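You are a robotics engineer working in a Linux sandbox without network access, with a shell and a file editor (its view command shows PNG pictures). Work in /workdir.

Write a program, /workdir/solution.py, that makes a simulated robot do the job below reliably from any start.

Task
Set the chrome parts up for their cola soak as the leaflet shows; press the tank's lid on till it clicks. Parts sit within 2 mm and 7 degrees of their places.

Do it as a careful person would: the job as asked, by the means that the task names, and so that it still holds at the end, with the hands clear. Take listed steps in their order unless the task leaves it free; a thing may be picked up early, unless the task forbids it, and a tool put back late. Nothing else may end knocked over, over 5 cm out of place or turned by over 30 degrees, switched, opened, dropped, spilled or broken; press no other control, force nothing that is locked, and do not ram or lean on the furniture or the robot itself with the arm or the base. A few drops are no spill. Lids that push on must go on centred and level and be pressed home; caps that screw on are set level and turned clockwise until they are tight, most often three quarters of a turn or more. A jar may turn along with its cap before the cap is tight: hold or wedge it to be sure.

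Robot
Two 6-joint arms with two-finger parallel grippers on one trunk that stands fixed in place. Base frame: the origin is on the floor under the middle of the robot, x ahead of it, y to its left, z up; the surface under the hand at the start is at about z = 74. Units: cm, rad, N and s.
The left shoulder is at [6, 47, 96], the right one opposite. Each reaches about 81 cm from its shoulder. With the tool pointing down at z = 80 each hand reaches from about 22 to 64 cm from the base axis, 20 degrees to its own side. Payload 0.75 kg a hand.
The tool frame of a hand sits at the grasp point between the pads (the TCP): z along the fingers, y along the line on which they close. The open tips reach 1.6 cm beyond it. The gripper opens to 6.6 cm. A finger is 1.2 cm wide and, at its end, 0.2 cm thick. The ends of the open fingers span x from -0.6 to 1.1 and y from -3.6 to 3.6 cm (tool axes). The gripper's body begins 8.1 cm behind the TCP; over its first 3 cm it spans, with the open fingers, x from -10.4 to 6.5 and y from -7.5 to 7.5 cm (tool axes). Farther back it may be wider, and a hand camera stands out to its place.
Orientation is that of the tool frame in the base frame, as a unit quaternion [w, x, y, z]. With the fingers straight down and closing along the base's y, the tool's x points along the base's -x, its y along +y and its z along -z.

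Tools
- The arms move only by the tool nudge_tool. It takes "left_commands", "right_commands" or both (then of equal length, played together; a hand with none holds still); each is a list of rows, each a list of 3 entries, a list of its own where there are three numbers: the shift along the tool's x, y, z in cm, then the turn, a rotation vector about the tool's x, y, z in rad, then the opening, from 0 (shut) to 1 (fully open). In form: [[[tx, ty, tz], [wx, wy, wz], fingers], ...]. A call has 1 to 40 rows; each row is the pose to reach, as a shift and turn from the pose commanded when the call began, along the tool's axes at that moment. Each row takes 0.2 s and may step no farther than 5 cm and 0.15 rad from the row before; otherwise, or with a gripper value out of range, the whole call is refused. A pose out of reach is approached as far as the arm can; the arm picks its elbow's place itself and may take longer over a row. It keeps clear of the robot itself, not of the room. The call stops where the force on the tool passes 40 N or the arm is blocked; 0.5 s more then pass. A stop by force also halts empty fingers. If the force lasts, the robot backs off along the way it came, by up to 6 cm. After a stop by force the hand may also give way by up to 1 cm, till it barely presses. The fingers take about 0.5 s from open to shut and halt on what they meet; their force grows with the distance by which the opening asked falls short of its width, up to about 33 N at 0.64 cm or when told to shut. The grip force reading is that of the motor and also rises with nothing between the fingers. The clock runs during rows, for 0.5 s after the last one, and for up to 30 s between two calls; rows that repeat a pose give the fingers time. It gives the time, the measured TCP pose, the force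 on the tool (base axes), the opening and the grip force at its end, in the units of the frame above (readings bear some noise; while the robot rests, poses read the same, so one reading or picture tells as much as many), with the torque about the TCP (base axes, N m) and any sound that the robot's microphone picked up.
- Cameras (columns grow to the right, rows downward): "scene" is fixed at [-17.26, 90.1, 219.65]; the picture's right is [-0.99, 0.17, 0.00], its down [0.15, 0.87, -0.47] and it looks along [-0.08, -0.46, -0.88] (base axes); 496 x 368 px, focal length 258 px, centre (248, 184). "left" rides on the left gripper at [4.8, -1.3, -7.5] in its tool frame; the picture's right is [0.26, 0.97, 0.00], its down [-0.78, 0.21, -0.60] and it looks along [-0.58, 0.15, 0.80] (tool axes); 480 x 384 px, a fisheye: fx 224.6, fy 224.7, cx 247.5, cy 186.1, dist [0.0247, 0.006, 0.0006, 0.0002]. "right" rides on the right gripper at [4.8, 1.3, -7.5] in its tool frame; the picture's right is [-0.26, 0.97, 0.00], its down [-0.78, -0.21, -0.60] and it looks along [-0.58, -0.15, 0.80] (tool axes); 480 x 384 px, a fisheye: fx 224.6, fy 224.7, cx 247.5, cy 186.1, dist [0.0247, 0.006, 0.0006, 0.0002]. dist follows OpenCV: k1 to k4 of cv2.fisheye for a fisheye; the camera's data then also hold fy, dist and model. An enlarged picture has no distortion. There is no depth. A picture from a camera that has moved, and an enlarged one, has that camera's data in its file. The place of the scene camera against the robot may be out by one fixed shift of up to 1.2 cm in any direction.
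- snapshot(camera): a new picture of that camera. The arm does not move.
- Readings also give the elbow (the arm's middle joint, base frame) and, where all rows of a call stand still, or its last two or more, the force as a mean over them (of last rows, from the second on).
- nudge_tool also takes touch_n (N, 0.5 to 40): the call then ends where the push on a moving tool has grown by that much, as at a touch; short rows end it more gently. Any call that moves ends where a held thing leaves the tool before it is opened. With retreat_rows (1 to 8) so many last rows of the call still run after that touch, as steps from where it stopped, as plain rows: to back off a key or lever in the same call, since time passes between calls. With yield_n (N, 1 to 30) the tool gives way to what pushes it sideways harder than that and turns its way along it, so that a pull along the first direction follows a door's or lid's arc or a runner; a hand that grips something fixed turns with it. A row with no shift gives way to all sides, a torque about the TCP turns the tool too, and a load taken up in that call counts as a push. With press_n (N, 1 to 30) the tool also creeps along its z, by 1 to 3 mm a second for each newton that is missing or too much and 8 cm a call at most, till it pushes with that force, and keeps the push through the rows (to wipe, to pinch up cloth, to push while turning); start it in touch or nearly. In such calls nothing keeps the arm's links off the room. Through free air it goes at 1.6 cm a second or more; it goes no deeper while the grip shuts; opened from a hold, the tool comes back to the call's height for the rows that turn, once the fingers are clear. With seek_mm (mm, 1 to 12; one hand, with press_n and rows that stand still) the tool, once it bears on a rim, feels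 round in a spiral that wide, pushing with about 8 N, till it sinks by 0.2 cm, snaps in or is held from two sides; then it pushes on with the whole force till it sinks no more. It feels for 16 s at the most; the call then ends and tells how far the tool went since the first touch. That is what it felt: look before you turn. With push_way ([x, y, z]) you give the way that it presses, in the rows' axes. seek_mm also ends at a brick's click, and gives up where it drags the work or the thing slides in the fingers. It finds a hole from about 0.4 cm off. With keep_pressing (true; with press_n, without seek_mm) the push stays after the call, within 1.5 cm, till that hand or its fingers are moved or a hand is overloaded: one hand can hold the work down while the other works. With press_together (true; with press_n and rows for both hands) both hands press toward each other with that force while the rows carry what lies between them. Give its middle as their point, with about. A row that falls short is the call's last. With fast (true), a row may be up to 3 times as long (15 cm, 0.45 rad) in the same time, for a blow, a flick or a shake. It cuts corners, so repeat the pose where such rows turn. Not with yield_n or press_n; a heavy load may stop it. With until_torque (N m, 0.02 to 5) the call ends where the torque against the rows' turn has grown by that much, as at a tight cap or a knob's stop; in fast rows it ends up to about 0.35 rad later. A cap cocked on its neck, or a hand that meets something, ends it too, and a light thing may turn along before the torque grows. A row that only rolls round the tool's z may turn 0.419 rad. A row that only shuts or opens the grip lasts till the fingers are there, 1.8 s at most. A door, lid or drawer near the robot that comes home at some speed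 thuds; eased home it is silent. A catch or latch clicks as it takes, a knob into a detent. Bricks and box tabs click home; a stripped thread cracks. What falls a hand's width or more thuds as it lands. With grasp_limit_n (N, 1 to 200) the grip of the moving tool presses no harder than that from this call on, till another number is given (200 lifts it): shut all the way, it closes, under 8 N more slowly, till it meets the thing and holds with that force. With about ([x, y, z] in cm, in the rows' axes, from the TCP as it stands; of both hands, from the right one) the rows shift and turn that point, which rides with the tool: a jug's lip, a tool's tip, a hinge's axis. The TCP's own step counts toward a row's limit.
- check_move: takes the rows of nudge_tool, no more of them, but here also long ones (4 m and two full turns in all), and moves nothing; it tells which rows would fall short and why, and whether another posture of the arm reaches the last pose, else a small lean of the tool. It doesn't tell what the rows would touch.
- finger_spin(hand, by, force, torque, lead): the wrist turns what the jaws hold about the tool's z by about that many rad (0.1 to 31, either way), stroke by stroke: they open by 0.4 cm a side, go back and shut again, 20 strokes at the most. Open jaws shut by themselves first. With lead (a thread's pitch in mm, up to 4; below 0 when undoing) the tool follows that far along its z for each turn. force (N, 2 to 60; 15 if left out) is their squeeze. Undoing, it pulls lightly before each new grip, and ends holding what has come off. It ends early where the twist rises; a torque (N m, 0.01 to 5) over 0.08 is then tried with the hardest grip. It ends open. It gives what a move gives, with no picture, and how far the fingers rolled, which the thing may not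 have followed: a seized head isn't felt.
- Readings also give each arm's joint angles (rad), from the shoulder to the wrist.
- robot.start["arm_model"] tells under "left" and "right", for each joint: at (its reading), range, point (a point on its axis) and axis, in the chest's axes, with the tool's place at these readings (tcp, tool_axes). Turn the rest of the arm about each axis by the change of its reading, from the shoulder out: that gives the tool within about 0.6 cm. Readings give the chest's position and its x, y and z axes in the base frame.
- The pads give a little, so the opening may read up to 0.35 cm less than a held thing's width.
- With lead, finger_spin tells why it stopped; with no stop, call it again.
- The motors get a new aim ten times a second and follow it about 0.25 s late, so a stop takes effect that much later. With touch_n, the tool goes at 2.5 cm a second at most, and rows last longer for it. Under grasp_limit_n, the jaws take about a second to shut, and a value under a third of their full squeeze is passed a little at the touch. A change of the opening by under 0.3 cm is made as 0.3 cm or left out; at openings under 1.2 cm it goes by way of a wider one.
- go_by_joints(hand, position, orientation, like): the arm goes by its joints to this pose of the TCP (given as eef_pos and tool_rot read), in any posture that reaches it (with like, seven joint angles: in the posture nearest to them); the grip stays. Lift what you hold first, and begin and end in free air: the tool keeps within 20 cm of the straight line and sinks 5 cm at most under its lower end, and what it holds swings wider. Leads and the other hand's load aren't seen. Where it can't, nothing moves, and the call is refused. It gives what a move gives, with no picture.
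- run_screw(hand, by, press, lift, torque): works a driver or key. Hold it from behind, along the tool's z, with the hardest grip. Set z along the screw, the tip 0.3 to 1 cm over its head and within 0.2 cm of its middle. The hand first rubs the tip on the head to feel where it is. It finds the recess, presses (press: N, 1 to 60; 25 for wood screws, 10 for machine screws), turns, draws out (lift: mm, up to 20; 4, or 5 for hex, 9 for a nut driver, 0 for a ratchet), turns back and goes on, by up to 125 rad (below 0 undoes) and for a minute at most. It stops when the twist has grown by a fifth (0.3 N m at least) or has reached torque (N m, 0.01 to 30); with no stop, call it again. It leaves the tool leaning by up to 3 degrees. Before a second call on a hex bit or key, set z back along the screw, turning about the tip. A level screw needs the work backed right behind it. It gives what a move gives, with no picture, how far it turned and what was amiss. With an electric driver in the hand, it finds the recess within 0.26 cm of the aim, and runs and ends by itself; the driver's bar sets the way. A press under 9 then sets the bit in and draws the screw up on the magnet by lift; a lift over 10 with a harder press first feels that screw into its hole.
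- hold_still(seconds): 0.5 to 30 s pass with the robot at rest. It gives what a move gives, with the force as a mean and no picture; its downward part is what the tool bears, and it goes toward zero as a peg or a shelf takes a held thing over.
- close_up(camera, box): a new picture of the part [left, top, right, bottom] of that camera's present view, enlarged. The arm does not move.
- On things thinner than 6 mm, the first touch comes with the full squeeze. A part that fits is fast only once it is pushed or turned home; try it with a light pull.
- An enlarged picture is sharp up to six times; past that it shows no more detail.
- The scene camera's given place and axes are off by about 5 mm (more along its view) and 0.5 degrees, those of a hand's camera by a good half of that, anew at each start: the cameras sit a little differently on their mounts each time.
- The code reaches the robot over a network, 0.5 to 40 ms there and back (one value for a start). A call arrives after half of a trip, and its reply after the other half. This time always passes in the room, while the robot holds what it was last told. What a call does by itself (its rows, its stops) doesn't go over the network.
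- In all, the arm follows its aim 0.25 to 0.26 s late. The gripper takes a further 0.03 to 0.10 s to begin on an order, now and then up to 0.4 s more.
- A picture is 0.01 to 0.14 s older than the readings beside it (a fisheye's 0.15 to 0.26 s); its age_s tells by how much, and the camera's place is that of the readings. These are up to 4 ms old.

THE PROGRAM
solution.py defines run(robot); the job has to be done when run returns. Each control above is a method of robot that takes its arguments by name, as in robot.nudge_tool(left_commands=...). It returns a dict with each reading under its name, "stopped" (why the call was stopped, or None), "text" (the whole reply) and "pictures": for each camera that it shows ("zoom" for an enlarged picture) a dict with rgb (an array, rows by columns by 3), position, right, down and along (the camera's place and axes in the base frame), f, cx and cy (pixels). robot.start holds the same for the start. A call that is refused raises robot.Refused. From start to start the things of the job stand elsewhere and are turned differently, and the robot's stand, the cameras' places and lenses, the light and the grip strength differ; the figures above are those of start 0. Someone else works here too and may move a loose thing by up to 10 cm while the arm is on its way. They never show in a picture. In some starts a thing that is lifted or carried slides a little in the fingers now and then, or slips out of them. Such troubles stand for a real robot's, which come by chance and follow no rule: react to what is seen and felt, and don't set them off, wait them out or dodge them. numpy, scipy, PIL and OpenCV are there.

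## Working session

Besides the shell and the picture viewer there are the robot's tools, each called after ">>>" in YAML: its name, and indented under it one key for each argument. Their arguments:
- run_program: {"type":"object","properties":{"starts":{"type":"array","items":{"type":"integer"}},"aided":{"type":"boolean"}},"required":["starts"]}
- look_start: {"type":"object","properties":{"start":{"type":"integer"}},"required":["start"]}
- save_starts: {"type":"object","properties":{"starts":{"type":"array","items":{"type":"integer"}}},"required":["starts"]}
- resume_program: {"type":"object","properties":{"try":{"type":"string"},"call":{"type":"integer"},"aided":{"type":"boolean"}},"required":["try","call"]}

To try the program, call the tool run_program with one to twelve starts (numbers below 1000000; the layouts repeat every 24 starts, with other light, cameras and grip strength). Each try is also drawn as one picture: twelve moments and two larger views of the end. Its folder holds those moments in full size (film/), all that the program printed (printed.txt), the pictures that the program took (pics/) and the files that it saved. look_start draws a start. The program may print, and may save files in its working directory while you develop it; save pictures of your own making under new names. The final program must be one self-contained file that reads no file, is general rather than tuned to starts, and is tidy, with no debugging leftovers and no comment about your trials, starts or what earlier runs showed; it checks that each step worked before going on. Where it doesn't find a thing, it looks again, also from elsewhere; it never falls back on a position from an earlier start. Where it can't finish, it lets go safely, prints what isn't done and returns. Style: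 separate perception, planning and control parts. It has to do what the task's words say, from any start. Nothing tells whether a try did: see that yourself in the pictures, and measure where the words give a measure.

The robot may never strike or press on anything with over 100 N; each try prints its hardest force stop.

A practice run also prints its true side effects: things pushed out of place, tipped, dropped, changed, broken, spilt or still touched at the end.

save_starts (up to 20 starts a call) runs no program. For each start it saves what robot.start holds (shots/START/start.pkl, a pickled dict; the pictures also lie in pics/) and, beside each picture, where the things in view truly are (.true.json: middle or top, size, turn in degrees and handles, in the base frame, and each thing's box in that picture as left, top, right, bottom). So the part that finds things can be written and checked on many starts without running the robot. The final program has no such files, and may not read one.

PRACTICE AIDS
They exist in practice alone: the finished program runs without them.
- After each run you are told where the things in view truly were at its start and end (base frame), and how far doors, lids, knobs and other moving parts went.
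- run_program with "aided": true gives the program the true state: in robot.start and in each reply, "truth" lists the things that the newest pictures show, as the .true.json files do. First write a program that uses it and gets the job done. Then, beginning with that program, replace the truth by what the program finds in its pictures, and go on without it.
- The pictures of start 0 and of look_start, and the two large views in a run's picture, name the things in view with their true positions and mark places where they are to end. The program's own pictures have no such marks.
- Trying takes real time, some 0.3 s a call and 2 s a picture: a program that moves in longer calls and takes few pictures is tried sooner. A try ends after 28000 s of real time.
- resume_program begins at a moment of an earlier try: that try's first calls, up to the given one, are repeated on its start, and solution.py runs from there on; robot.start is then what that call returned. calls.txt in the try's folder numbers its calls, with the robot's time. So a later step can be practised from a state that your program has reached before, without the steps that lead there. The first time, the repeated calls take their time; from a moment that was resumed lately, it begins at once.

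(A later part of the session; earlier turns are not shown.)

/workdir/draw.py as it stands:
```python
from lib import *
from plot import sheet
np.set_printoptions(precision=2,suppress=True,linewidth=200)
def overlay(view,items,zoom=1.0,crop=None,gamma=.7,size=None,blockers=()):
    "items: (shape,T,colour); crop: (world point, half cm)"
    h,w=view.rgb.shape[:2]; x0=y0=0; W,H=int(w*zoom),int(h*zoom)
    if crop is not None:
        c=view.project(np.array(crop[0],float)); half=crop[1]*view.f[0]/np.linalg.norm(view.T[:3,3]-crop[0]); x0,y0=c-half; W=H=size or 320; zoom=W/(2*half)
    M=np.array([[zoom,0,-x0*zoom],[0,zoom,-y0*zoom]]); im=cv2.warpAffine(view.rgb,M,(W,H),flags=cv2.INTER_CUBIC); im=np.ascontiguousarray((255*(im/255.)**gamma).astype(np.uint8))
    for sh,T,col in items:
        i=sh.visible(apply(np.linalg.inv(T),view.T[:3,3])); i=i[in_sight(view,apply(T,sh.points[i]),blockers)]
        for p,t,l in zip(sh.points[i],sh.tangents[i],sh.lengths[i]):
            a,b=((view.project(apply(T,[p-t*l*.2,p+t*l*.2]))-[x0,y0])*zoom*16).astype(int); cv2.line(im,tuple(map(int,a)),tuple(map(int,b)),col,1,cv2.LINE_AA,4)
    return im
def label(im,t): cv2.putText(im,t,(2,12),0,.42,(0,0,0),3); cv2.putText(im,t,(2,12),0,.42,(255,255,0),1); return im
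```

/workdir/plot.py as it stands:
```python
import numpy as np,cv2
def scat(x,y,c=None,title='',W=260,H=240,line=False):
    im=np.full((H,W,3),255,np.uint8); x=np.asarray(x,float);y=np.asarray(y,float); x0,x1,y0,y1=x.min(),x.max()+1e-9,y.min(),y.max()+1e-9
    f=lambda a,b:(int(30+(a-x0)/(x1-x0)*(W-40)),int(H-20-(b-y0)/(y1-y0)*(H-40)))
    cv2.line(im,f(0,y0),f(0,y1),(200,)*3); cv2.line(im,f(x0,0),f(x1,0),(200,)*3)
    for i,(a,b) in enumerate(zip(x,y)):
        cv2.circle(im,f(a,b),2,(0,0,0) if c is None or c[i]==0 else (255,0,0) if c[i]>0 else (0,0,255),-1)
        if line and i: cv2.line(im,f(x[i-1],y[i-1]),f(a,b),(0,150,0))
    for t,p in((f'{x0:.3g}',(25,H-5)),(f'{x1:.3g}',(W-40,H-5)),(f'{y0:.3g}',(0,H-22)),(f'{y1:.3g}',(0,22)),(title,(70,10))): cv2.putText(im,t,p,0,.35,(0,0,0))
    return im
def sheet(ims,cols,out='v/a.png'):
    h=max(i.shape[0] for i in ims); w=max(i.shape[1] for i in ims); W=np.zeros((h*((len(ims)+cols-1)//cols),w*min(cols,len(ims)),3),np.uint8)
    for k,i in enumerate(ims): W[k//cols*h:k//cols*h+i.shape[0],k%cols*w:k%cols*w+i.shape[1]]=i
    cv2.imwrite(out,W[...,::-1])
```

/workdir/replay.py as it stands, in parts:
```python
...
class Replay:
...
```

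```bash
cd /workdir; cat fx.py; cat sel.sh; ./sel.sh 030_start13 619 660 220
```

```text
# fx.py RUN pattern [a b]: crops of the fits whose log line matches
import sys,re,cv2,numpy as np
from plot import sheet
d='runs/'+sys.argv[1]; L=[l for l in open(d+'/log.txt') if re.match(r'\[\d+\] fit ',l)]; a,b=map(int,sys.argv[3:5]) if sys.argv[3:] else (0,1e9); ims=[]; last=None
for k,l in enumerate(L):
    n=int(l[1:l.index(']')])
    if re.search(sys.argv[2],l) and a<=n<=b and l[:20]!=last:
        last=l[:20]; im=cv2.imread(f'{d}/fits{k//24}.jpg')[...,::-1]; i,j=divmod(k%24,6); ims.append(im[i*300:i*300+300,j*300:j*300+300])
print(len(ims)); sheet(ims[:24],6)
#!/bin/sh
awk -v a=$2 -v b=$3 '{n=substr($1,2)+0} n>=a&&n<=b' runs/$1/log.txt | grep -v -e CHECK -e 'anchor True' | cut -c1-${4:-200}
[619] fit rack held q0.62 seen 72 (0.4 -0.0 -0.4 mm; 0.2 -0.1 -0.2 deg)
[619] fit rack held q0.62 seen 72 (0.4 -0.1 -0.5 mm; 0.3 -0.1 -0.3 deg)
[619] fit tank q0.59 seen 35 (0.0 0.0 0.1 mm; 0.0 -0.3 -0.0 deg)
[619] height rack 0.08 (0.5 0.2 0.0 mm; 0.4 0.4 0.1 deg)
[619] release right rack tank
[624] STATE ack(0.00 0.00 0.50 0/0) rim(-4.70 -0.04 0.43 -15/1) rim(4.72 0.02 0.42 -165/1) lle(-0.02 3.58 0.40 -180/0) per(-0.06 -3.58 0.16 -0/2)
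[624] check_load
[635] fit tank q0.69 seen 183 (0.1 -0.1 -0.4 mm; -0.3 0.5 0.2 deg)
[635] fit rack q0.50 seen 292 (0.8 0.3 0.7 mm; 0.3 -0.0 -0.0 deg)
[635] fit rim q0.59 seen 48 (0.7 0.5 -0.1 mm; -0.4 0.1 0.0 deg)
[635] fit rim q0.59 seen 48 (0.7 0.4 -0.1 mm; -0.9 0.0 0.0 deg)
[635] fit rim q0.69 seen 47 (-0.2 0.3 0.1 mm; -0.5 -0.0 0.0 deg)
[635] fit rim q0.69 seen 47 (-0.2 0.2 0.1 mm; -0.8 0.1 0.0 deg)
[635] fit grille q0.46 seen 30 (-0.3 0.3 0.1 mm; -0.1 -0.5 -0.1 deg)
[635] fit grille q0.46 seen 30 (-0.4 0.3 0.3 mm; -0.2 -0.5 -0.1 deg)
[635] fit bumper q0.34 seen 82 (-0.2 0.3 0.3 mm; -0.7 -0.0 -0.1 deg)
[635] fit bumper q0.41 seen 84 (0.3 0.8 7.9 mm; -3.1 -0.7 0.0 deg)
[635] height rim 0.05 (0.2 0.5 0.3 mm; 0.7 -0.4 -15.0 deg)
[635] height rim 0.04 (0.1 0.1 0.3 mm; 0.8 -0.3 -165.0 deg)
[635] height grille 0.04 (-0.5 0.5 0.2 mm; -0.1 0.6 -179.9 deg)
[635] height bumper 0.67 (0.4 1.4 5.5 mm; -1.3 0.2 -0.1 deg)
[635] STATE ack(-0.02 0.08 0.57 -0/0) rim(-4.74 0.03 0.43 -15/1) rim(4.69 0.01 0.43 -165/1) lle(-0.05 3.56 0.42 -180/0)
[635] pick right bumper 0.3 tilt 1
[640] anchor False (0.0 0.0 0.0 mm; 0.0 0.0 0.0 deg)
[641] fit bumper q0.47 seen 37 (1.1 -2.6 -0.1 mm; 0.0 -0.1 -0.1 deg)
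[641] fit bumper q0.44 seen 38 (0.8 -0.9 -0.1 mm; 0.0 -0.1 -0.0 deg)
[644] settle 1 0.09 (-0.1 -0.0 -2.1 mm; -0.9 0.1 0.2 deg)
[646] settle 2 0.06 (-0.1 0.0 -0.9 mm; -1.2 0.4 -0.0 deg)
[650] settle 4 0.11 (-0.1 -0.6 1.1 mm; -0.6 -0.5 0.2 deg)
[652] TROUBLE Trouble('the fingers stand at 0.0 cm and do not hold the bumper')
[657] take_stock
```

```bash
cd /workdir; cat src/35* src/20*; cat dev.py t_a.py
```

```text
# ======================================================================================
# Perception: fitting a shape to the edges in pictures
# ======================================================================================

def edge_features(view):
    """Brightness and two colour differences on a log scale, slightly blurred."""
    if view.features is None:
        r, g, b = np.moveaxis(np.log(view.rgb.astype(np.float32) + 14), 2, 0)
        view.features = cv2.GaussianBlur(np.dstack([(r + g + b) * 0.3, r - g, (b - g) * 0.7]), (0, 0), 0.8)
    return view.features


def sample(image, uv):
    uv = uv.astype(np.float32)
    flat = uv.reshape(len(uv), -1, 2)
    values = cv2.remap(image, flat[..., 0], flat[..., 1], cv2.INTER_LINEAR, borderMode=cv2.BORDER_REPLICATE)
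    return values.reshape(uv.shape[:-1] + image.shape[2:])


def in_sight(view, points, blockers=()):
    """Which world points are in the picture and behind neither the fingers nor the blockers."""
    local = apply(inv(view.T), points)
    uv = view.pixels(local)
    seen = ((uv > 3) & (uv < np.array(view.rgb.shape[1::-1]) - 4)).all(1) & (unit(local)[:, 2] > 0.5)
    for shape, T, margin in view.blockers + list(blockers):
        back = inv(T)
        seen[seen] = ~shape.hides(apply(back, points[seen]), apply(back, view.T[:3, 3]), margin)
    return seen


class Edges:
    """The picture edges that lie near a shape's visible edge points, as distances in cm across them."""

    PEAKS = 5

    def __init__(self, shape, T, views, spread, blockers):
        parts = [self._gather(shape, T, view, spread, blockers) for view in views]
        parts = [part for part in parts if part is not None]
        if not parts:
            raise Trouble('out of sight')
        self.J, self.offsets, self.strengths, self.lengths, self.grain, self.index = map(np.concatenate, zip(*parts))
        self.weights = self.lengths / 1.5

    def _gather(self, shape, T, view, spread, blockers):
        index = shape.visible(apply(inv(T), view.T[:3, 3]))
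        index = index[in_sight(view, apply(T, shape.points[index]), blockers)]
        if len(index) < 5:
            return None
        points, tangents = apply(T, shape.points[index]), shape.tangents[index] @ T[:3, :3].T
        across = np.cross(tangents, unit(points - view.T[:3, 3]))
        shortening = np.linalg.norm(across, axis=1)
        across = unit(across)
        J = np.hstack([across, np.cross(points - T[:3, 3], across)])
        uv = view.project(points)
        along = unit(view.project(points + 0.01 * tangents) - uv)
        normal = along[:, ::-1] * [1, -1]
        scale = ((view.project(points + 0.01 * across) - uv) * normal).sum(1) / 0.01
        normal, scale = normal * np.sign(scale)[:, None], abs(scale) + 1e-3
        reach = 2.8 * np.sqrt(((J @ spread) ** 2).sum(1)) * scale + 0.1 * scale + 2.5
        steps = np.arange(-np.ceil(min(reach.max(), 70)) - 2, np.ceil(min(reach.max(), 70)) + 2.1, 0.5)
        sideways = np.array([-1, 0, 1])[:, None] * np.clip(0.1 * scale, 1.2, 4)[:, None, None]
        spots = uv[:, None, None] + steps[:, None, None] * normal[:, None, None] + (sideways * along[:, None])[:, None]
        strips = sample(edge_features(view), spots)
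        profile = strips.mean(2)
        rise = np.linalg.norm(profile[:, 4:] - profile[:, :-4], axis=2)
        slant = np.linalg.norm(strips[:, 2:-2, 2] - strips[:, 2:-2, 0], axis=2)
        before, here, after = rise[:, :-2], rise[:, 1:-1], rise[:, 2:]
        where = steps[3:-3] + 0.25 * (before - after) / np.minimum(before - 2 * here + after, -1e-6)
        clean = np.maximum(here - 0.4 * slant[:, 1:-1], 0) * sample(view.heed, spots[:, 3:-3, 1])
        peak = (here > before) & (here >= after) & (abs(steps[3:-3]) < reach[:, None])
        strength = peak * clean ** 2 / (clean ** 2 + shape.contrast ** 2)
        best = np.argsort(-strength * np.exp(-(steps[3:-3] / reach[:, None]) ** 2), 1)[:, :self.PEAKS]
        return (J, np.take_along_axis(where, best, 1) / scale[:, None], np.take_along_axis(strength, best, 1),
                shape.lengths[index] * shortening, np.hypot(0.025, 0.45 / scale), index)

    def support(self, steps, blur):
        """For each step of the pose: how well each picture edge lies on its edge point."""
        miss = self.offsets - (steps @ self.J.T)[..., None]
        return self.strengths * np.exp(-0.5 * miss ** 2 / (self.grain ** 2 + blur ** 2)[:, None])

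    def score(self, steps, blur):
        return self.support(steps, blur).max(-1) @ self.weights

    def climb(self, z, spread, pull, blurs):
        """Improves a step, spread @ z, against a unit normal prior on z about pull."""
        A = self.J @ spread
        for blur in blurs:
            share = self.support(spread @ z, blur)
            share /= share.sum(1, keepdims=True) + 0.25
            weight = self.weights / (self.grain ** 2 + blur ** 2)
            info = A.T @ (A * (weight * share.sum(1))[:, None]) + np.eye(len(z))
            z = np.linalg.solve(info, A.T @ (weight * (share * self.offsets).sum(1)) + pull)
        return z, info


def spread_of(R, shifts, turns, about=(0, 0, 0)):
    """A pose's uncertainty as columns of steps: along and about the axes R, turning about an offset point."""
    S = np.kron(np.eye(2), R) * np.r_[np.broadcast_to(shifts, 3), np.broadcast_to(turns, 3) * DEG]
    S[:3] -= np.cross(S[3:].T, about).T
    return S


class Fit:
    """A fitted pose, the share of its visible edges that the pictures confirm, and its uncertainty."""

    def __init__(self, T, quality, seen, spread):
        self.T, self.quality, self.seen, self.spread = T, quality, seen, spread


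def fit_shape(shape, guess, views, spread, blockers=(), starts=4):
    """The pose near the guess at which the shape's edges lie best on those of the pictures."""
    rng = np.random.default_rng(0)
    edges = Edges(shape, guess, views, spread, blockers)
    size = np.sqrt(((edges.J @ spread) ** 2).sum(1).mean())
    tries = np.vstack([np.zeros(6), rng.normal(size=(400, 6)) * rng.uniform(0.5, 1.4, (400, 1))])
    scores = np.concatenate([edges.score(part @ spread.T, 0.25 * size) for part in np.array_split(tries, 8)])
    blurs = size * np.array([0.3, 0.25, 0.2, 0.15, 0.12, 0.09, 0.06, 0.04])
    climbed = [edges.climb(z, spread, np.zeros(6), blurs)[0] for z in tries[np.r_[0, np.argsort(-scores)[:4 * starts]]]]
    climbed.sort(key=lambda z: 0.25 * z @ z - edges.score(spread @ z, 0.02))
    distinct = []
    for z in climbed:
        if len(distinct) < starts and all(abs(edges.J @ spread @ (z - other)).max() > 0.08 for other in distinct):
            distinct.append(z)
    results = []
    for z in distinct:
        for blurs in ((0.08, 0.06, 0.05, 0.04, 0.03), (0.03, 0.02, 0.01, 0, 0)):
            edges = Edges(shape, moved(guess, spread @ z), views, spread * 0.02 / size, blockers)
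            change, info = edges.climb(np.zeros(6), spread, -z, blurs)
            z = z + change
        quality = edges.score(spread @ change, 0.02) / edges.weights.sum()
        fit = Fit(moved(guess, spread @ z), quality, edges.lengths.sum(), spread @ np.linalg.cholesky(np.linalg.inv(info)))
        results.append((quality - 0.25 * z @ z / max(edges.weights.sum(), 8), fit))
    return max(results, key=lambda result: result[0])[1]


# ======================================================================================
# The shapes of the things. Each frame has its origin under the middle and x along the length.
# ======================================================================================

BOARD_Z = 74.6
TABLE_Z = 74.0
BOARD_WIDTH = 72.0
GRID_PITCH = 2.0
FULL_OPENING = 6.6


def outline(half_x, half_y, radius, z, at=(0, 0)):
    """The corners of a level rectangle with rounded corners."""
    steps = 0 if radius == 0 else 3 if radius < 0.55 else 5 if radius < 1.2 else 8
    corners = []
    for k, (sx, sy) in enumerate(((1, 1), (-1, 1), (-1, -1), (1, -1))):
        for a in (k + np.linspace(0, 1, steps + 1)) * np.pi / 2:
            corners.append([at[0] + sx * (half_x - radius) + radius * np.cos(a),
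                            at[1] + sy * (half_y - radius) + radius * np.sin(a), z])
    return np.array(corners)


def circle(radius, z, at=(0, 0)):
    return outline(radius, radius, radius, z, at)


def block(half_x, half_y, radius, low, high, at=(0, 0)):
    return np.vstack([outline(half_x, half_y, radius, z, at) for z in (low, high)])


def turned(*profile, at=(0, 0)):
    return np.vstack([circle(radius, z, at) for radius, z in profile])


def mirrored(points, *axes):
    points = np.array(points, float)
    for axis in axes:
        points = np.vstack([points, points * np.where(np.arange(3) == axis, -1, 1)])
    return points


class Shape:
    """Convex solids and lines drawn on them, as points along all edges that a picture may show.

    Each line is a closed loop of points with the normal of the face that it lies on, or None."""

    def __init__(self, solids, lines=(), spacing=0.3, contrast=0.15):
        self.contrast = contrast
        self.planes, edges, faces, rng = [], [], [np.zeros((0, 6))], np.random.default_rng(0)
        for corners in solids:
            hull = ConvexHull(corners)
            normals = hull.equations[:, :3]
            self.planes.append(np.unique(hull.equations.round(5), axis=0))
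            a, b, c = corners[hull.simplices.T]
            areas = np.linalg.norm(np.cross(b - a, c - a), axis=1)
            facets = rng.choice(len(areas), 150, p=areas / areas.sum())
            mixes = rng.dirichlet((2, 2, 2), (150, 1))
            faces.append(np.c_[(mixes @ corners[hull.simplices[facets]])[:, 0], normals[facets]])
            for a, neighbours in enumerate(hull.neighbors):
                for k, b in enumerate(neighbours):
                    if a < b and normals[a] @ normals[b] < 0.9999:
                        ends = corners[np.delete(hull.simplices[a], k)]
                        edges.append((*ends, normals[a], normals[b], normals[a] @ normals[b] < 0.8))
        for loop, normal in lines:
            sides = (UP, -UP) if normal is None else (normal, normal)
            edges += [(a, b, *sides, True) for a, b in zip(loop, np.roll(loop, -1, 0))][:1 if len(loop) == 2 else None]
        rows = []
        for a, b, first, second, sharp in edges:
            length = np.linalg.norm(b - a)
            count = max(1, round(length / spacing))
            rows += [np.r_[a + (b - a) * (k + 0.5) / count, unit(b - a), first, second, sharp, length / count]
                     for k in range(count) if length > 1e-3]
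        rows = np.array(rows)
        self.points, self.tangents, self.first, self.second = np.split(rows[:, :12], 4, 1)
        self.sharp, self.lengths = rows[:, 12] > 0, rows[:, 13]
        self.face_points, self.face_normals = np.split(np.vstack(faces), 2, 1)
        self.corners = np.vstack(list(solids) + [loop for loop, _ in lines])
        self.probes = np.vstack([self.points] + [corners.mean(0) for corners in solids])
        self.middle = (self.corners.max(0) + self.corners.min(0)) / 2
        self.radius = np.linalg.norm(self.corners - self.middle, axis=1).max()

    def hides(self, points, eye, margin=-0.03):
        """Which points lie behind the solids as seen from the eye, all in the shape's frame."""
        hidden = np.zeros(len(points), bool)
        for planes in self.planes:
            start = points @ planes[:, :3].T + planes[:, 3] - margin
            slope = (eye - points) @ planes[:, :3].T
            t = -start / np.where(abs(slope) < 1e-9, 1e-9, slope)
            hidden |= np.where(slope < -1e-9, t, 0).max(1) < np.where(slope < -1e-9, 1, t).min(1).clip(None, 1)
        return hidden

    def distance(self, points):
        """A lower bound of each point's distance from the solids; below zero inside them."""
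        return np.min([(points @ planes[:, :3].T + planes[:, 3]).max(1) for planes in self.planes], 0)

    def visible(self, eye):
        """Indices of the points on creases and silhouettes that the eye sees."""
        first, second = (((eye - self.points) * normal).sum(1) > 0 for normal in (self.first, self.second))
        index = np.nonzero((first != second) | (first & self.sharp))[0]
        return index[~self.hides(self.points[index], eye)]


PLATE_TOP, SLOT_TOP, PEG_TOP = 0.4, 1.03, 1.8
SLOT_DEPTH, SPOUT = SLOT_TOP - PLATE_TOP, 1.8
TANK_FLOOR, TANK_TOP, LID_SEAT, NECK_TOP = 0.5, 6.2, 5.4, 2.8
PEGS = [(-4.7, 0), (4.7, 0)]
GRILLE_SLOT, BUMPER_SLOT = (0, 3.6), (0, -3.6)

RACK = Shape([block(7.5, 5.5, 0.75, 0, PLATE_TOP),
              mirrored([(1.2, 0.5, PLATE_TOP), (1.2, 0.5, 4.1), (1.05, 0.5, 4.45), (0.7, 0.5, 4.6)], 0, 1),
              block(4.14, 0.95, 0, PLATE_TOP, SLOT_TOP, GRILLE_SLOT),
              block(5.94, 1.04, 0, PLATE_TOP, SLOT_TOP, BUMPER_SLOT)]
             + [turned((0.3, PLATE_TOP), (0.3, 1.6), (0.19, PEG_TOP), at=peg) for peg in PEGS],
             [(outline(3.88, 0.68, 0, SLOT_TOP, GRILLE_SLOT), UP), (outline(5.68, 0.78, 0, SLOT_TOP, BUMPER_SLOT), UP)]
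             + [(outline(0.2, 0.7, 0, PLATE_TOP, (x, y)), UP) for x in (-6.6, -2.4, 2.4, 6.6) for y in (-1.7, 1.7)])
RIM = Shape([turned((1.8, 0), (1.8, 1.8))], [(circle(radius, 1.8), UP) for radius in (1.615, 0.33)])
GRILLE = Shape([block(3.77, 0.58, 0, 0, 2.94)])
BUMPER = Shape([mirrored([(5.57, 0.69, 0), (5.57, 0.69, 1.34), (5.57, 0.41, 1.93)], 0, 1)]
               + [np.vstack([outline(0.4 - inset, 0.69 - inset, 0.26 - inset, z, (x, 0))
                             for inset, z in ((0, 1.2), (0, 2.37), (0.08, 2.6), (0.22, 2.7))]) for x in (-2.69, 2.69)])
LID = Shape([block(8.55, 6.55, 0.45, 0, 1.12), turned((1.5, 1.12), (1.5, 2.78))],
            [(outline(7.42, 5.42, 0, 1.12), UP), (circle(0.78, 2.78), UP)], spacing=0.4)
LID_FRAME = Shape([block(8.55, 0.56, 0, 0, 1.12, (0, y)) for y in (-5.99, 5.99)] + [turned((1.5, 1.12), (1.5, 2.78))]
                  + [block(0.56, 6.55, 0, 0, 1.12, (x, 0)) for x in (-7.99, 7.99)])
FUNNEL = Shape([turned((0.97, 2.1), (2.7, 4.0), (2.7, 5.1)), turned((0.97, 1.7), (0.97, 2.1)),
                turned((0.49, 0), (0.65, 1.7))], [(circle(2.54, 5.1), UP)])
STAND = Shape([turned((2.4, 0), (2.4, 2.0))], [(circle(0.75, 2.0), UP)])
TANK = Shape([], [(outline(8.18, 6.18, 0.8, 6.18), None), (outline(7.86, 5.86, 0.55, 6.18), None)],
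             spacing=0.4, contrast=0.06)
TANK_WALLS = Shape([block(8.2, 0.16, 0, 0, TANK_TOP, (0, y)) for y in (-6.03, 6.03)]
                   + [block(0.16, 6.2, 0, 0, TANK_TOP, (x, 0)) for x in (-8.03, 8.03)])

# The hand, in the tool frame. A finger's frame is shifted outward by half of the opening.
FINGERTIP = np.array([(-0.2, 0, 1.6), (0.8, 0, 1.6), (-0.2, 0.03, 1.6), (0.8, 0.03, 1.6),
                      (-1.87, 0.48, -3), (2.14, 0.48, -3), (-1.87, 1.61, -3), (1.88, 1.61, -3)])
OPEN_TIPS = Shape([(FINGERTIP + [0, 3.35, 0]) * [1, side, 1] for side in (1, -1)], contrast=0.3)
FINGER = Shape([np.vstack([FINGERTIP, [(x, 1.9, -3) for x in (-1.87, 1.88)], [(0.3, 0.15, 1.6)]]),
                np.vstack([block(2.0, 0.7, 0, -3, -3, (0.1, 1.2)), block(2.9, 1.0, 0, -8, -4.8, (0.05, 1.7))])],
               spacing=0.5)
WRIST = Shape([block(2.3, 7.5, 0, -10, -7.5), block(4.2, 2.4, 0, -13.5, -9, (-6.4, 0)),
               block(2.2, 2.7, 0, -10, -7.1, (4.5, 0)), block(3.6, 3.6, 0, -23, -10)], spacing=1.5)


def hand_parts(tool, gap):
    """The hand's shapes with their poses; the second finger is the mirror image of the first."""
    return [(FINGER, tool @ pose((0, side * gap / 2, 0), np.diag([1, side, 1]))) for side in (1, -1)] + [(WRIST, tool)]


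def resting(shape, rotation):
    """The pose in which a shape, turned so, stands on z = 0 with its middle over the origin."""
    return pose(-np.r_[(rotation @ shape.middle)[:2], (shape.corners @ rotation[2]).min()], rotation)


def gap_between(first, A, second, B):
    """About how far two shapes at the poses A and B are apart; below zero where they overlap."""
    apart = np.linalg.norm(apply(A, first.middle) - apply(B, second.middle)) - first.radius - second.radius
    if apart > 3:
        return apart
    return min(second.distance(apply(inv(B) @ A, first.probes)).min(),
               first.distance(apply(inv(A) @ B, second.probes)).min())
# ---- dev instrumentation
import pickle,time
np.set_printoptions(precision=2,suppress=True,linewidth=200)
LOG=open('log.txt','w'); REC=[]; CROPS=[]
_print=print
def log(*a): _print(f'[{len(REC)}]',*a,file=LOG,flush=True)
def fmt(d): return '(%.1f %.1f %.1f mm; %.1f %.1f %.1f deg)'%tuple(np.asarray(d)*np.r_[10,10,10,57.3,57.3,57.3])
class Rec:
    def __init__(s,r): s.r=r; s.start=r.start; s.Refused=r.Refused; s.truth=r.start.get('truth')
    def __getattr__(s,n):
        def f(**k):
            try: rep=getattr(s.r,n)(**k)
            except s.r.Refused as e: log('REFUSED',n,str(e)[:200]); REC.append((n,k,None)); raise
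            REC.append((n,k,{a:(b if a!='pictures' else {c:{x:y for x,y in p.items() if x!='rgb'} for c,p in b.items()}) for a,b in rep.items()}))
            if rep.get('truth'): s.truth=rep['truth']
            if rep.get('stopped'): log('STOP',n,rep['stopped'])
            for l in rep['text'].split('\n'):
                if any(w in l for w in('sound','heard','click','thud','short')): log('TEXT',l[:200])
            return rep
        return f
def overlay_(view,sh,T,blockers,text,size=300):
    uv=view.project(apply(T,sh.corners)); c=(uv.max(0)+uv.min(0))/2; half=min(np.ptp(uv,axis=0).max()*.6+4,260); z=size/(2*half); o=c-half
    im=cv2.warpAffine(view.rgb,np.array([[z,0,-o[0]*z],[0,z,-o[1]*z]]),(size,size),flags=cv2.INTER_LINEAR); im=np.ascontiguousarray((255*(im/255.)**.7).astype(np.uint8))
    i=sh.visible(apply(inv(T),view.T[:3,3])); i=i[in_sight(view,apply(T,sh.points[i]),blockers)]
    for p in (view.project(apply(T,sh.points[i]))-o)*z: cv2.circle(im,(int(p[0]+.5),int(p[1]+.5)),0,(255,0,255),-1)
    cv2.putText(im,text,(2,12),0,.42,(0,0,0),3); cv2.putText(im,text,(2,12),0,.42,(255,255,0),1); return im
_fit=fit_shape; _efit=Eyes.fit; CUR=[None]
def fit_shape(shape,guess,views,spread,blockers=(),starts=4):
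    f=_fit(shape,guess,views,spread,blockers,starts)
    if CUR[0]:
        t=f'{CUR[0]} q{f.quality:.2f}'; log('fit',t,'seen %.0f'%f.seen,fmt(difference(f.T,guess))); CROPS.append(overlay_(views[-1],shape,f.T,blockers,f'{len(REC)} {t}'))
    return f
def efit(self,views,thing,*a,**k):
    CUR[0]=thing.kind.name+(' held' if isinstance(thing.carrier,Arm) else '')
    try: return _efit(self,views,thing,*a,**k)
    finally: CUR[0]=None
Eyes.fit=efit
_anchor=anchor
def anchor(cal,shot,origin):
    b=cal.camera(shot.q); ok=_anchor(cal,shot,origin)
    if tuple(origin)!=(0,0): log('anchor',ok,fmt(difference(cal.camera(shot.q),b)))
    return ok
def traced(cls,n,show=lambda *a:''):
    g=getattr(cls,n)
    def f(self,*a,**k):
        log(n,*[getattr(getattr(x,'kind',0),'name',None) or getattr(x,'side',None) or ('%s %s %.1f tilt %.0f'%(x.arm.side,x.thing.kind.name,x.cost,180-tilt_of(x.poses[0]@x.grip.T)/DEG) if isinstance(x,Plan) else '') for x in a]); r=g(self,*a,**k); t=show(self,a,r)
        if t: log(' ->',n,t)
        return r
    setattr(cls,n,f)
for n in('pick','move','put_away','hand_over','drag','insert','close_lid','release'): traced(Hands,n)
for n in('take_stock','bring_tank','check_load','centre_rack','make_room'): traced(Job,n)
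_settle=Arm.settle
def settle(self,T,*a):
    n=len(REC); r=_settle(self,T,*a); log('settle',len(REC)-n,'%.2f'%r,fmt(difference(self.T,T))); return r
Arm.settle=settle
def finish(robot):
    pickle.dump(dict(rec=REC,start=robot.start),open('rec.pkl','wb'))
    for k in range(0,len(CROPS),24):
        c=CROPS[k:k+24]; c=c+[0*c[0]]*(-len(c)%6); cv2.imwrite(f'fits{k//24}.jpg',np.vstack([np.hstack(c[i:i+6]) for i in range(0,len(c),6)])[...,::-1])
_sink=Arm.sink
def sink(self,T,*a,**k):
    self.trace=T; r=_sink(self,T,*a,**k); self.trace=None; log('sunk %.2f'%(self.T[2,3]-T[2,3]),' | '.join(TR)); TR.clear(); return r
Arm.sink=sink; Arm.trace=None; TR=[]
_step=Arm.step
def step(self,goal,way,push=None):
    r=_step(self,goal,way,push)
    if self.trace is None and push is not None and way.any(): log('pushed',fmt(difference(self.T,self.cal.tool(goal))),'at',self.T[:3,3],self.force)
    if self.trace is not None: TR.append('%.1f %.1f %.1f'%tuple(10*difference(self.T,self.trace)[:3])+(' p%.1f F%.0f'%(push,self.force[2]) if push else ''))
    return r
Arm.step=step
import io,base64,zlib
def _named(): return {('SEATS',i):s for i,s in enumerate(SEATS)}|{'STAND_SEAT':STAND_SEAT}|{k:v for k,v in globals().items() if isinstance(v,(Kind,Shape)) or (isinstance(v,type) and v.__module__==Kind.__module__)}
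def checkpoint(state,robot):
    ids={id(v):k for k,v in _named().items()}; ids[id(robot)]='robot'
    class P(pickle.Pickler):
        def persistent_id(s,o): return ids.get(id(o))
    b=io.BytesIO(); P(b).dump((len(REC),{k:v for k,v in robot.start.items()},state)); open(f'ck{len(REC)}.pkl','wb').write(b.getvalue()); log('CHECKPOINT')
def restore(robot):
    names=_named()|{'robot':robot}
    class U(pickle.Unpickler):
        def persistent_load(s,k): return names[k]
    n,start,state=U(io.BytesIO(zlib.decompress(base64.b64decode(CK)))).load(); robot.start=start; REC.extend([('',{},None)]*n)
    S={s.name:s for s in SEATS+[STAND_SEAT]}
    for a in state.arms: a.__dict__.setdefault('heard','')
    state.__dict__.setdefault('bias',np.zeros(3))
    for t in state.room.things:
        t.seat=t.seat and S[t.seat.name]; t.__dict__.setdefault('detours',0); t.__dict__.setdefault('seatings',int(bool(t.seat))); t.__dict__.setdefault('gripped',t.local)
    if getattr(state,'held',0): state.held=(*state.held[:2],S[state.held[2].name])
    return state
_ph=Hands.press_home
def press_home(self,arm,lid):
    arm.trace=self.room.one(tank_kind).T@pose((0,0,LID_SEAT))@inv(lid.local); arm.trace=pose(arm.T[:3,3]-lid.T[:3,3]+apply(self.room.one(tank_kind).T,(0,0,LID_SEAT)))
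    try: return _ph(self,arm,lid)
    finally: arm.trace=None; log('pressed',' | '.join(TR)); TR.clear()
Hands.press_home=press_home
FITS=[]
_fit2=fit_shape
def fit_shape(shape,guess,views,spread,blockers=(),starts=4):
    f=_fit2(shape,guess,views,spread,blockers,starts)
    if CUR[0]:
        nm={id(v):k for k,v in globals().items() if isinstance(v,Shape)}; v=views[0]
        FITS.append(dict(n=len(REC),name=CUR[0],guess=guess,spread=spread,T=f.T,q=f.quality,cam=v.T,zoom=v.dist is None,blockers=[(nm[id(s)],T,m) for s,T,m in list(blockers)+v.blockers]))
    return f
_finish=finish
def finish(robot):
    pickle.dump(FITS,open('fits.pkl','wb')); _finish(robot)
_ns=Job.next_step
def next_step(self):
    if getattr(self,'held',None): h,self.held=self.held,None; _sh(self,*h)
    else:
        try: _ns(self)
        except Exception as e:
            import traceback; log('TROUBLE',repr(e) if isinstance(e,Trouble) else traceback.format_exc()); raise
    log('STATE',' '.join('%s(%.2f %.2f %.2f %.0f/%.0f)'%(t.kind.name[-3:],*t.local[:3,3],yaw_of(t.local)/DEG,tilt_of(t.local)/DEG) for t in self.room.things if t.seat or self.station is None)); checkpoint(self,self.eyes.robot)
Job.next_step=next_step
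_sh=Job.seat_held
def seat_held(self,*h):
    self.held=h; checkpoint(self,self.eyes.robot); self.held=None; _sh(self,*h)
Job.seat_held=seat_held
_ts=Job.take_stock
def take_stock(self):
    checkpoint(self,self.eyes.robot); _ts(self); log('STOCK',' '.join('%s(%.1f %.1f %.1f %.0f/%.0f)'%(t.kind.name[-3:],*t.middle,yaw_of(t.T)/DEG,tilt_of(t.T)/DEG) for t in self.room.things))
Job.take_stock=take_stock
_ho=Thing.height_over
def height_over(self,T):
    h=_ho(self,T); log('height',self.kind.name,'%.2f'%h,fmt(difference(self.T,T))); return h
Thing.height_over=height_over
def run(robot):
    robot=Rec(robot)
    try: (restore(robot) if CK else Job(robot)).run()
    finally: finish(robot)
```

```bash
cd /workdir; python3 fx.py 030_start13 'fit bumper' 590 645; cp v/a.png v/b.png; ls runs/030_start13/pics | tail -300 | awk '{n=substr($1,1,3)+0} n>=585&&n<=642' | grep png; cat q1.py q11.py
```

```text
3
598_right.png
599_zoom.png
600_zoom.png
607_right.png
608_zoom.png
620_right.png
621_zoom.png
631_right.png
632_zoom.png
636_right.png
637_zoom.png
import sys
from replay import *
# q1.py RUN n1 n2 ...: shows raw pictures at calls
R=Replay('runs/'+sys.argv[1]); ims=[]
for n in map(int,sys.argv[2:]):
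    p=list(R.reply(n-1)['pictures'].values())[0]['rgb']; ims.append(label(cv2.resize((255*(p/255.)**.7).astype(np.uint8),(int(p.shape[1]*520/p.shape[0]),520),interpolation=cv2.INTER_CUBIC),str(n)))
sheet(ims,3)
from replay import *
import sys,os
def two_views(run,n):
    f=f'v/tv_{run}_{n}.pkl'
    job,R=load_ck('runs/'+run,n)
    views,closer=[],[]
    for i,arm,v in views_of(job,R,n,n+14):
        z=View(R.reply(i)['pictures']['zoom'],v.T) if R.rec[i][0]=='close_up' else v
        z.blockers=v.blockers; job.room.board.mute(z); views.append(v); closer.append(z)
        if len(views)==2: break
    return job,views,closer
CASES=[('027_start2',444),('027_start2',487),('027_start6',481),('029_start4',773),('029_start4',826)]
if __name__=='__main__':
  for run,n in CASES:
    if not os.path.exists(f'runs/{run}/ck{n}.pkl'): os.system(f'cp runs/026_start4/ck{n}.pkl runs/{run}/')
    job,views,closer=two_views(run,n); room=job.room; tank,rack=room.one(tank_kind),room.one(rack_kind); E=job.eyes
    E.update(views, tank, spread_of(np.eye(3), (0.2, 0.2, 0.04), (0.4, 0.4, 1)))
    E.update(closer, rack, spread_of(np.eye(3), (0.2, 0.2, 0.08), (0.6, 0.6, 1.2)))
    print(run,n,'baseline %.1f'%np.linalg.norm(views[0].T[:3,3]-views[1].T[:3,3]))
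    for part in room.load(rack):
        if part.kind is rim_kind: continue
        part.local=part.seat.local.copy(); G=part.T; R=rack.T[:3,:3]
        for sp in (spread_of(R,(.1,.1,.05),(1,1,2)),spread_of(R,(.2,.1,.4),(.7,3,1))):
            f=E.fit(closer,part,sp); T=inv(G)@f.T; print('  ',part.kind.name,'%.2f'%f.quality,fmt(difference(T,np.eye(4))),'h %.2f'%((apply(T,part.kind.body.corners)-part.kind.body.corners)[:,2].max()))
```

View /workdir/v/b.png

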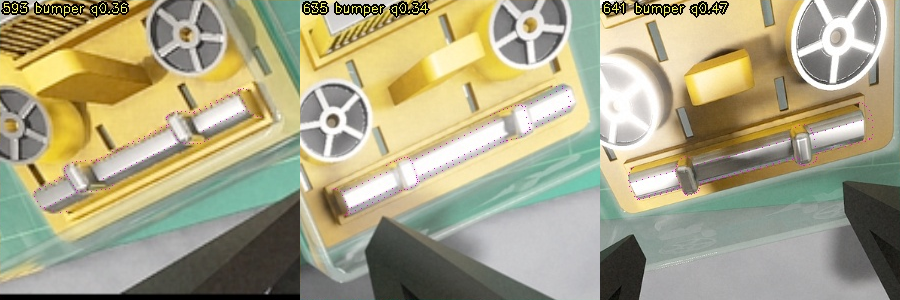

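```bash
cd /workdir; cat replay.py; python3 - <<'E'
from replay import *
R=Replay('runs/030_start13')
for i in range(580,645):
    if R.rec[i][0] in('close_up','snapshot'): print(i,R.rec[i][0],R.rec[i][1])
E
```

```text
from draw import *
import pickle,glob,re,time,lib
from layouts import things
class End(Exception): pass
Arm.heard=""
class Replay:
    class Refused(Exception): pass
    def __init__(s,d):
        s.d=d; D=pickle.load(open(d+'/rec.pkl','rb')); s.rec=D['rec']; s.start=D['start']; s.i=0
        s.files=sorted(glob.glob(d+'/pics/*.png')); s.files=[f for f in s.files if not f.split('/')[-1].startswith('000')]
        s.off=0; s.files.sort(key=lambda f:int(f.split('/')[-1].split('_')[0])); s.pic={}; k=0
        for i,(n,_,r) in enumerate(s.rec):
            if r and r.get('pictures'): s.pic[i]=s.files[k] if k<len(s.files) else None; k+=1
    def reply(s,i):
        r=dict(s.rec[i][2])
        if i in s.pic: r['pictures']={c:dict(p,rgb=np.ascontiguousarray(cv2.imread(s.pic[i])[...,::-1])) for c,p in r['pictures'].items()}
        return r
    def __getattr__(s,n):
        def f(**k):
            while s.i<len(s.rec) and s.rec[s.i][0]!=n: s.i+=1
            if s.i>=len(s.rec): raise End
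            s.i+=1
            if s.rec[s.i-1][2] is None: raise s.Refused()
            return s.reply(s.i-1)
        return f
def first_survey(d):
    R=Replay(d); arms=[Arm(R,x) for x in('left','right')]; shots={a:[] for a in arms}; seen=[]
    for i,(n,k,r) in enumerate(R.rec):
        if n=='snapshot':
            a=arms[k['camera']=='right']
            if len(seen)==14 or (seen and seen[-1]=='right' and a.side=='left'): break
            a.read(R.rec[i-1][2]); shots[a].append(Shot(R.reply(i)['pictures'][a.side],a.q,a.opening)); seen.append(a.side)
    origin,views=calibrate(arms,shots); B=Board(views,origin); [B.mute(v) for v in views]
    tr=[t for t in things(int(re.search(r'start(\d+)',d)[1])%24) if 'size' in t]; yc=[t for t in tr if t['name'].endswith('tank')][0]['centre'][1]
    return arms,B,views,tr,wrap(origin-[39.8,yc],10)
def load_ck(d,n):
    "the job at a checkpoint, with a Replay as its robot"
    R=Replay(d); names=dict(vars(lib),robot=R)
    class U(pickle.Unpickler):
        def persistent_load(s,k): return names[k] if isinstance(k,str) else names[k[0]][k[1]]
    _,_,job=U(open(f'{d}/ck{n}.pkl','rb')).load(); R.i=n; return job,R
def fmt(d): return '(%.1f %.1f %.1f mm; %.1f %.1f %.1f deg)'%tuple(np.asarray(d)*np.r_[10,10,10,57.3,57.3,57.3])
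def views_of(job,R,a,b):
    "yields (call,arm,view) for each snapshot"
    for i in range(a,b):
        n,k,r=R.rec[i]
        if r and 'left_joint angles' in r and n not in('snapshot','close_up'):
            for x in job.arms: x.read(r)
        if n=='snapshot':
            arm=job.arms[k['camera']=='right']; shot=Shot(R.reply(i)['pictures'][arm.side],arm.q,arm.opening); c=arm.cal.camera(arm.q); ok=anchor(arm.cal,shot,job.room.board.origin); v=shot.view(arm.cal); job.room.board.mute(v); v.ok=ok; v.fix=difference(v.T,c); yield i+1,arm,v
586 snapshot {'camera': 'right'}
587 close_up {'camera': 'right', 'box': [134, 21, 324, 211]}
591 snapshot {'camera': 'right'}
592 close_up {'camera': 'right', 'box': [21, 36, 197, 212]}
597 snapshot {'camera': 'right'}
598 close_up {'camera': 'right', 'box': [131, 5, 363, 237]}
608 snapshot {'camera': 'right'}
618 snapshot {'camera': 'right'}
627 snapshot {'camera': 'right'}
628 close_up {'camera': 'right', 'box': [180, 36, 382, 238]}
633 snapshot {'camera': 'left'}
634 close_up {'camera': 'left', 'box': [227, 1, 417, 191]}
639 snapshot {'camera': 'right'}
640 close_up {'camera': 'right', 'box': [156, 18, 344, 206]}
```

```bash
cd /workdir; python3 q1.py 030_start13 588 593 629 635 641
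```

```text
(no output)
```

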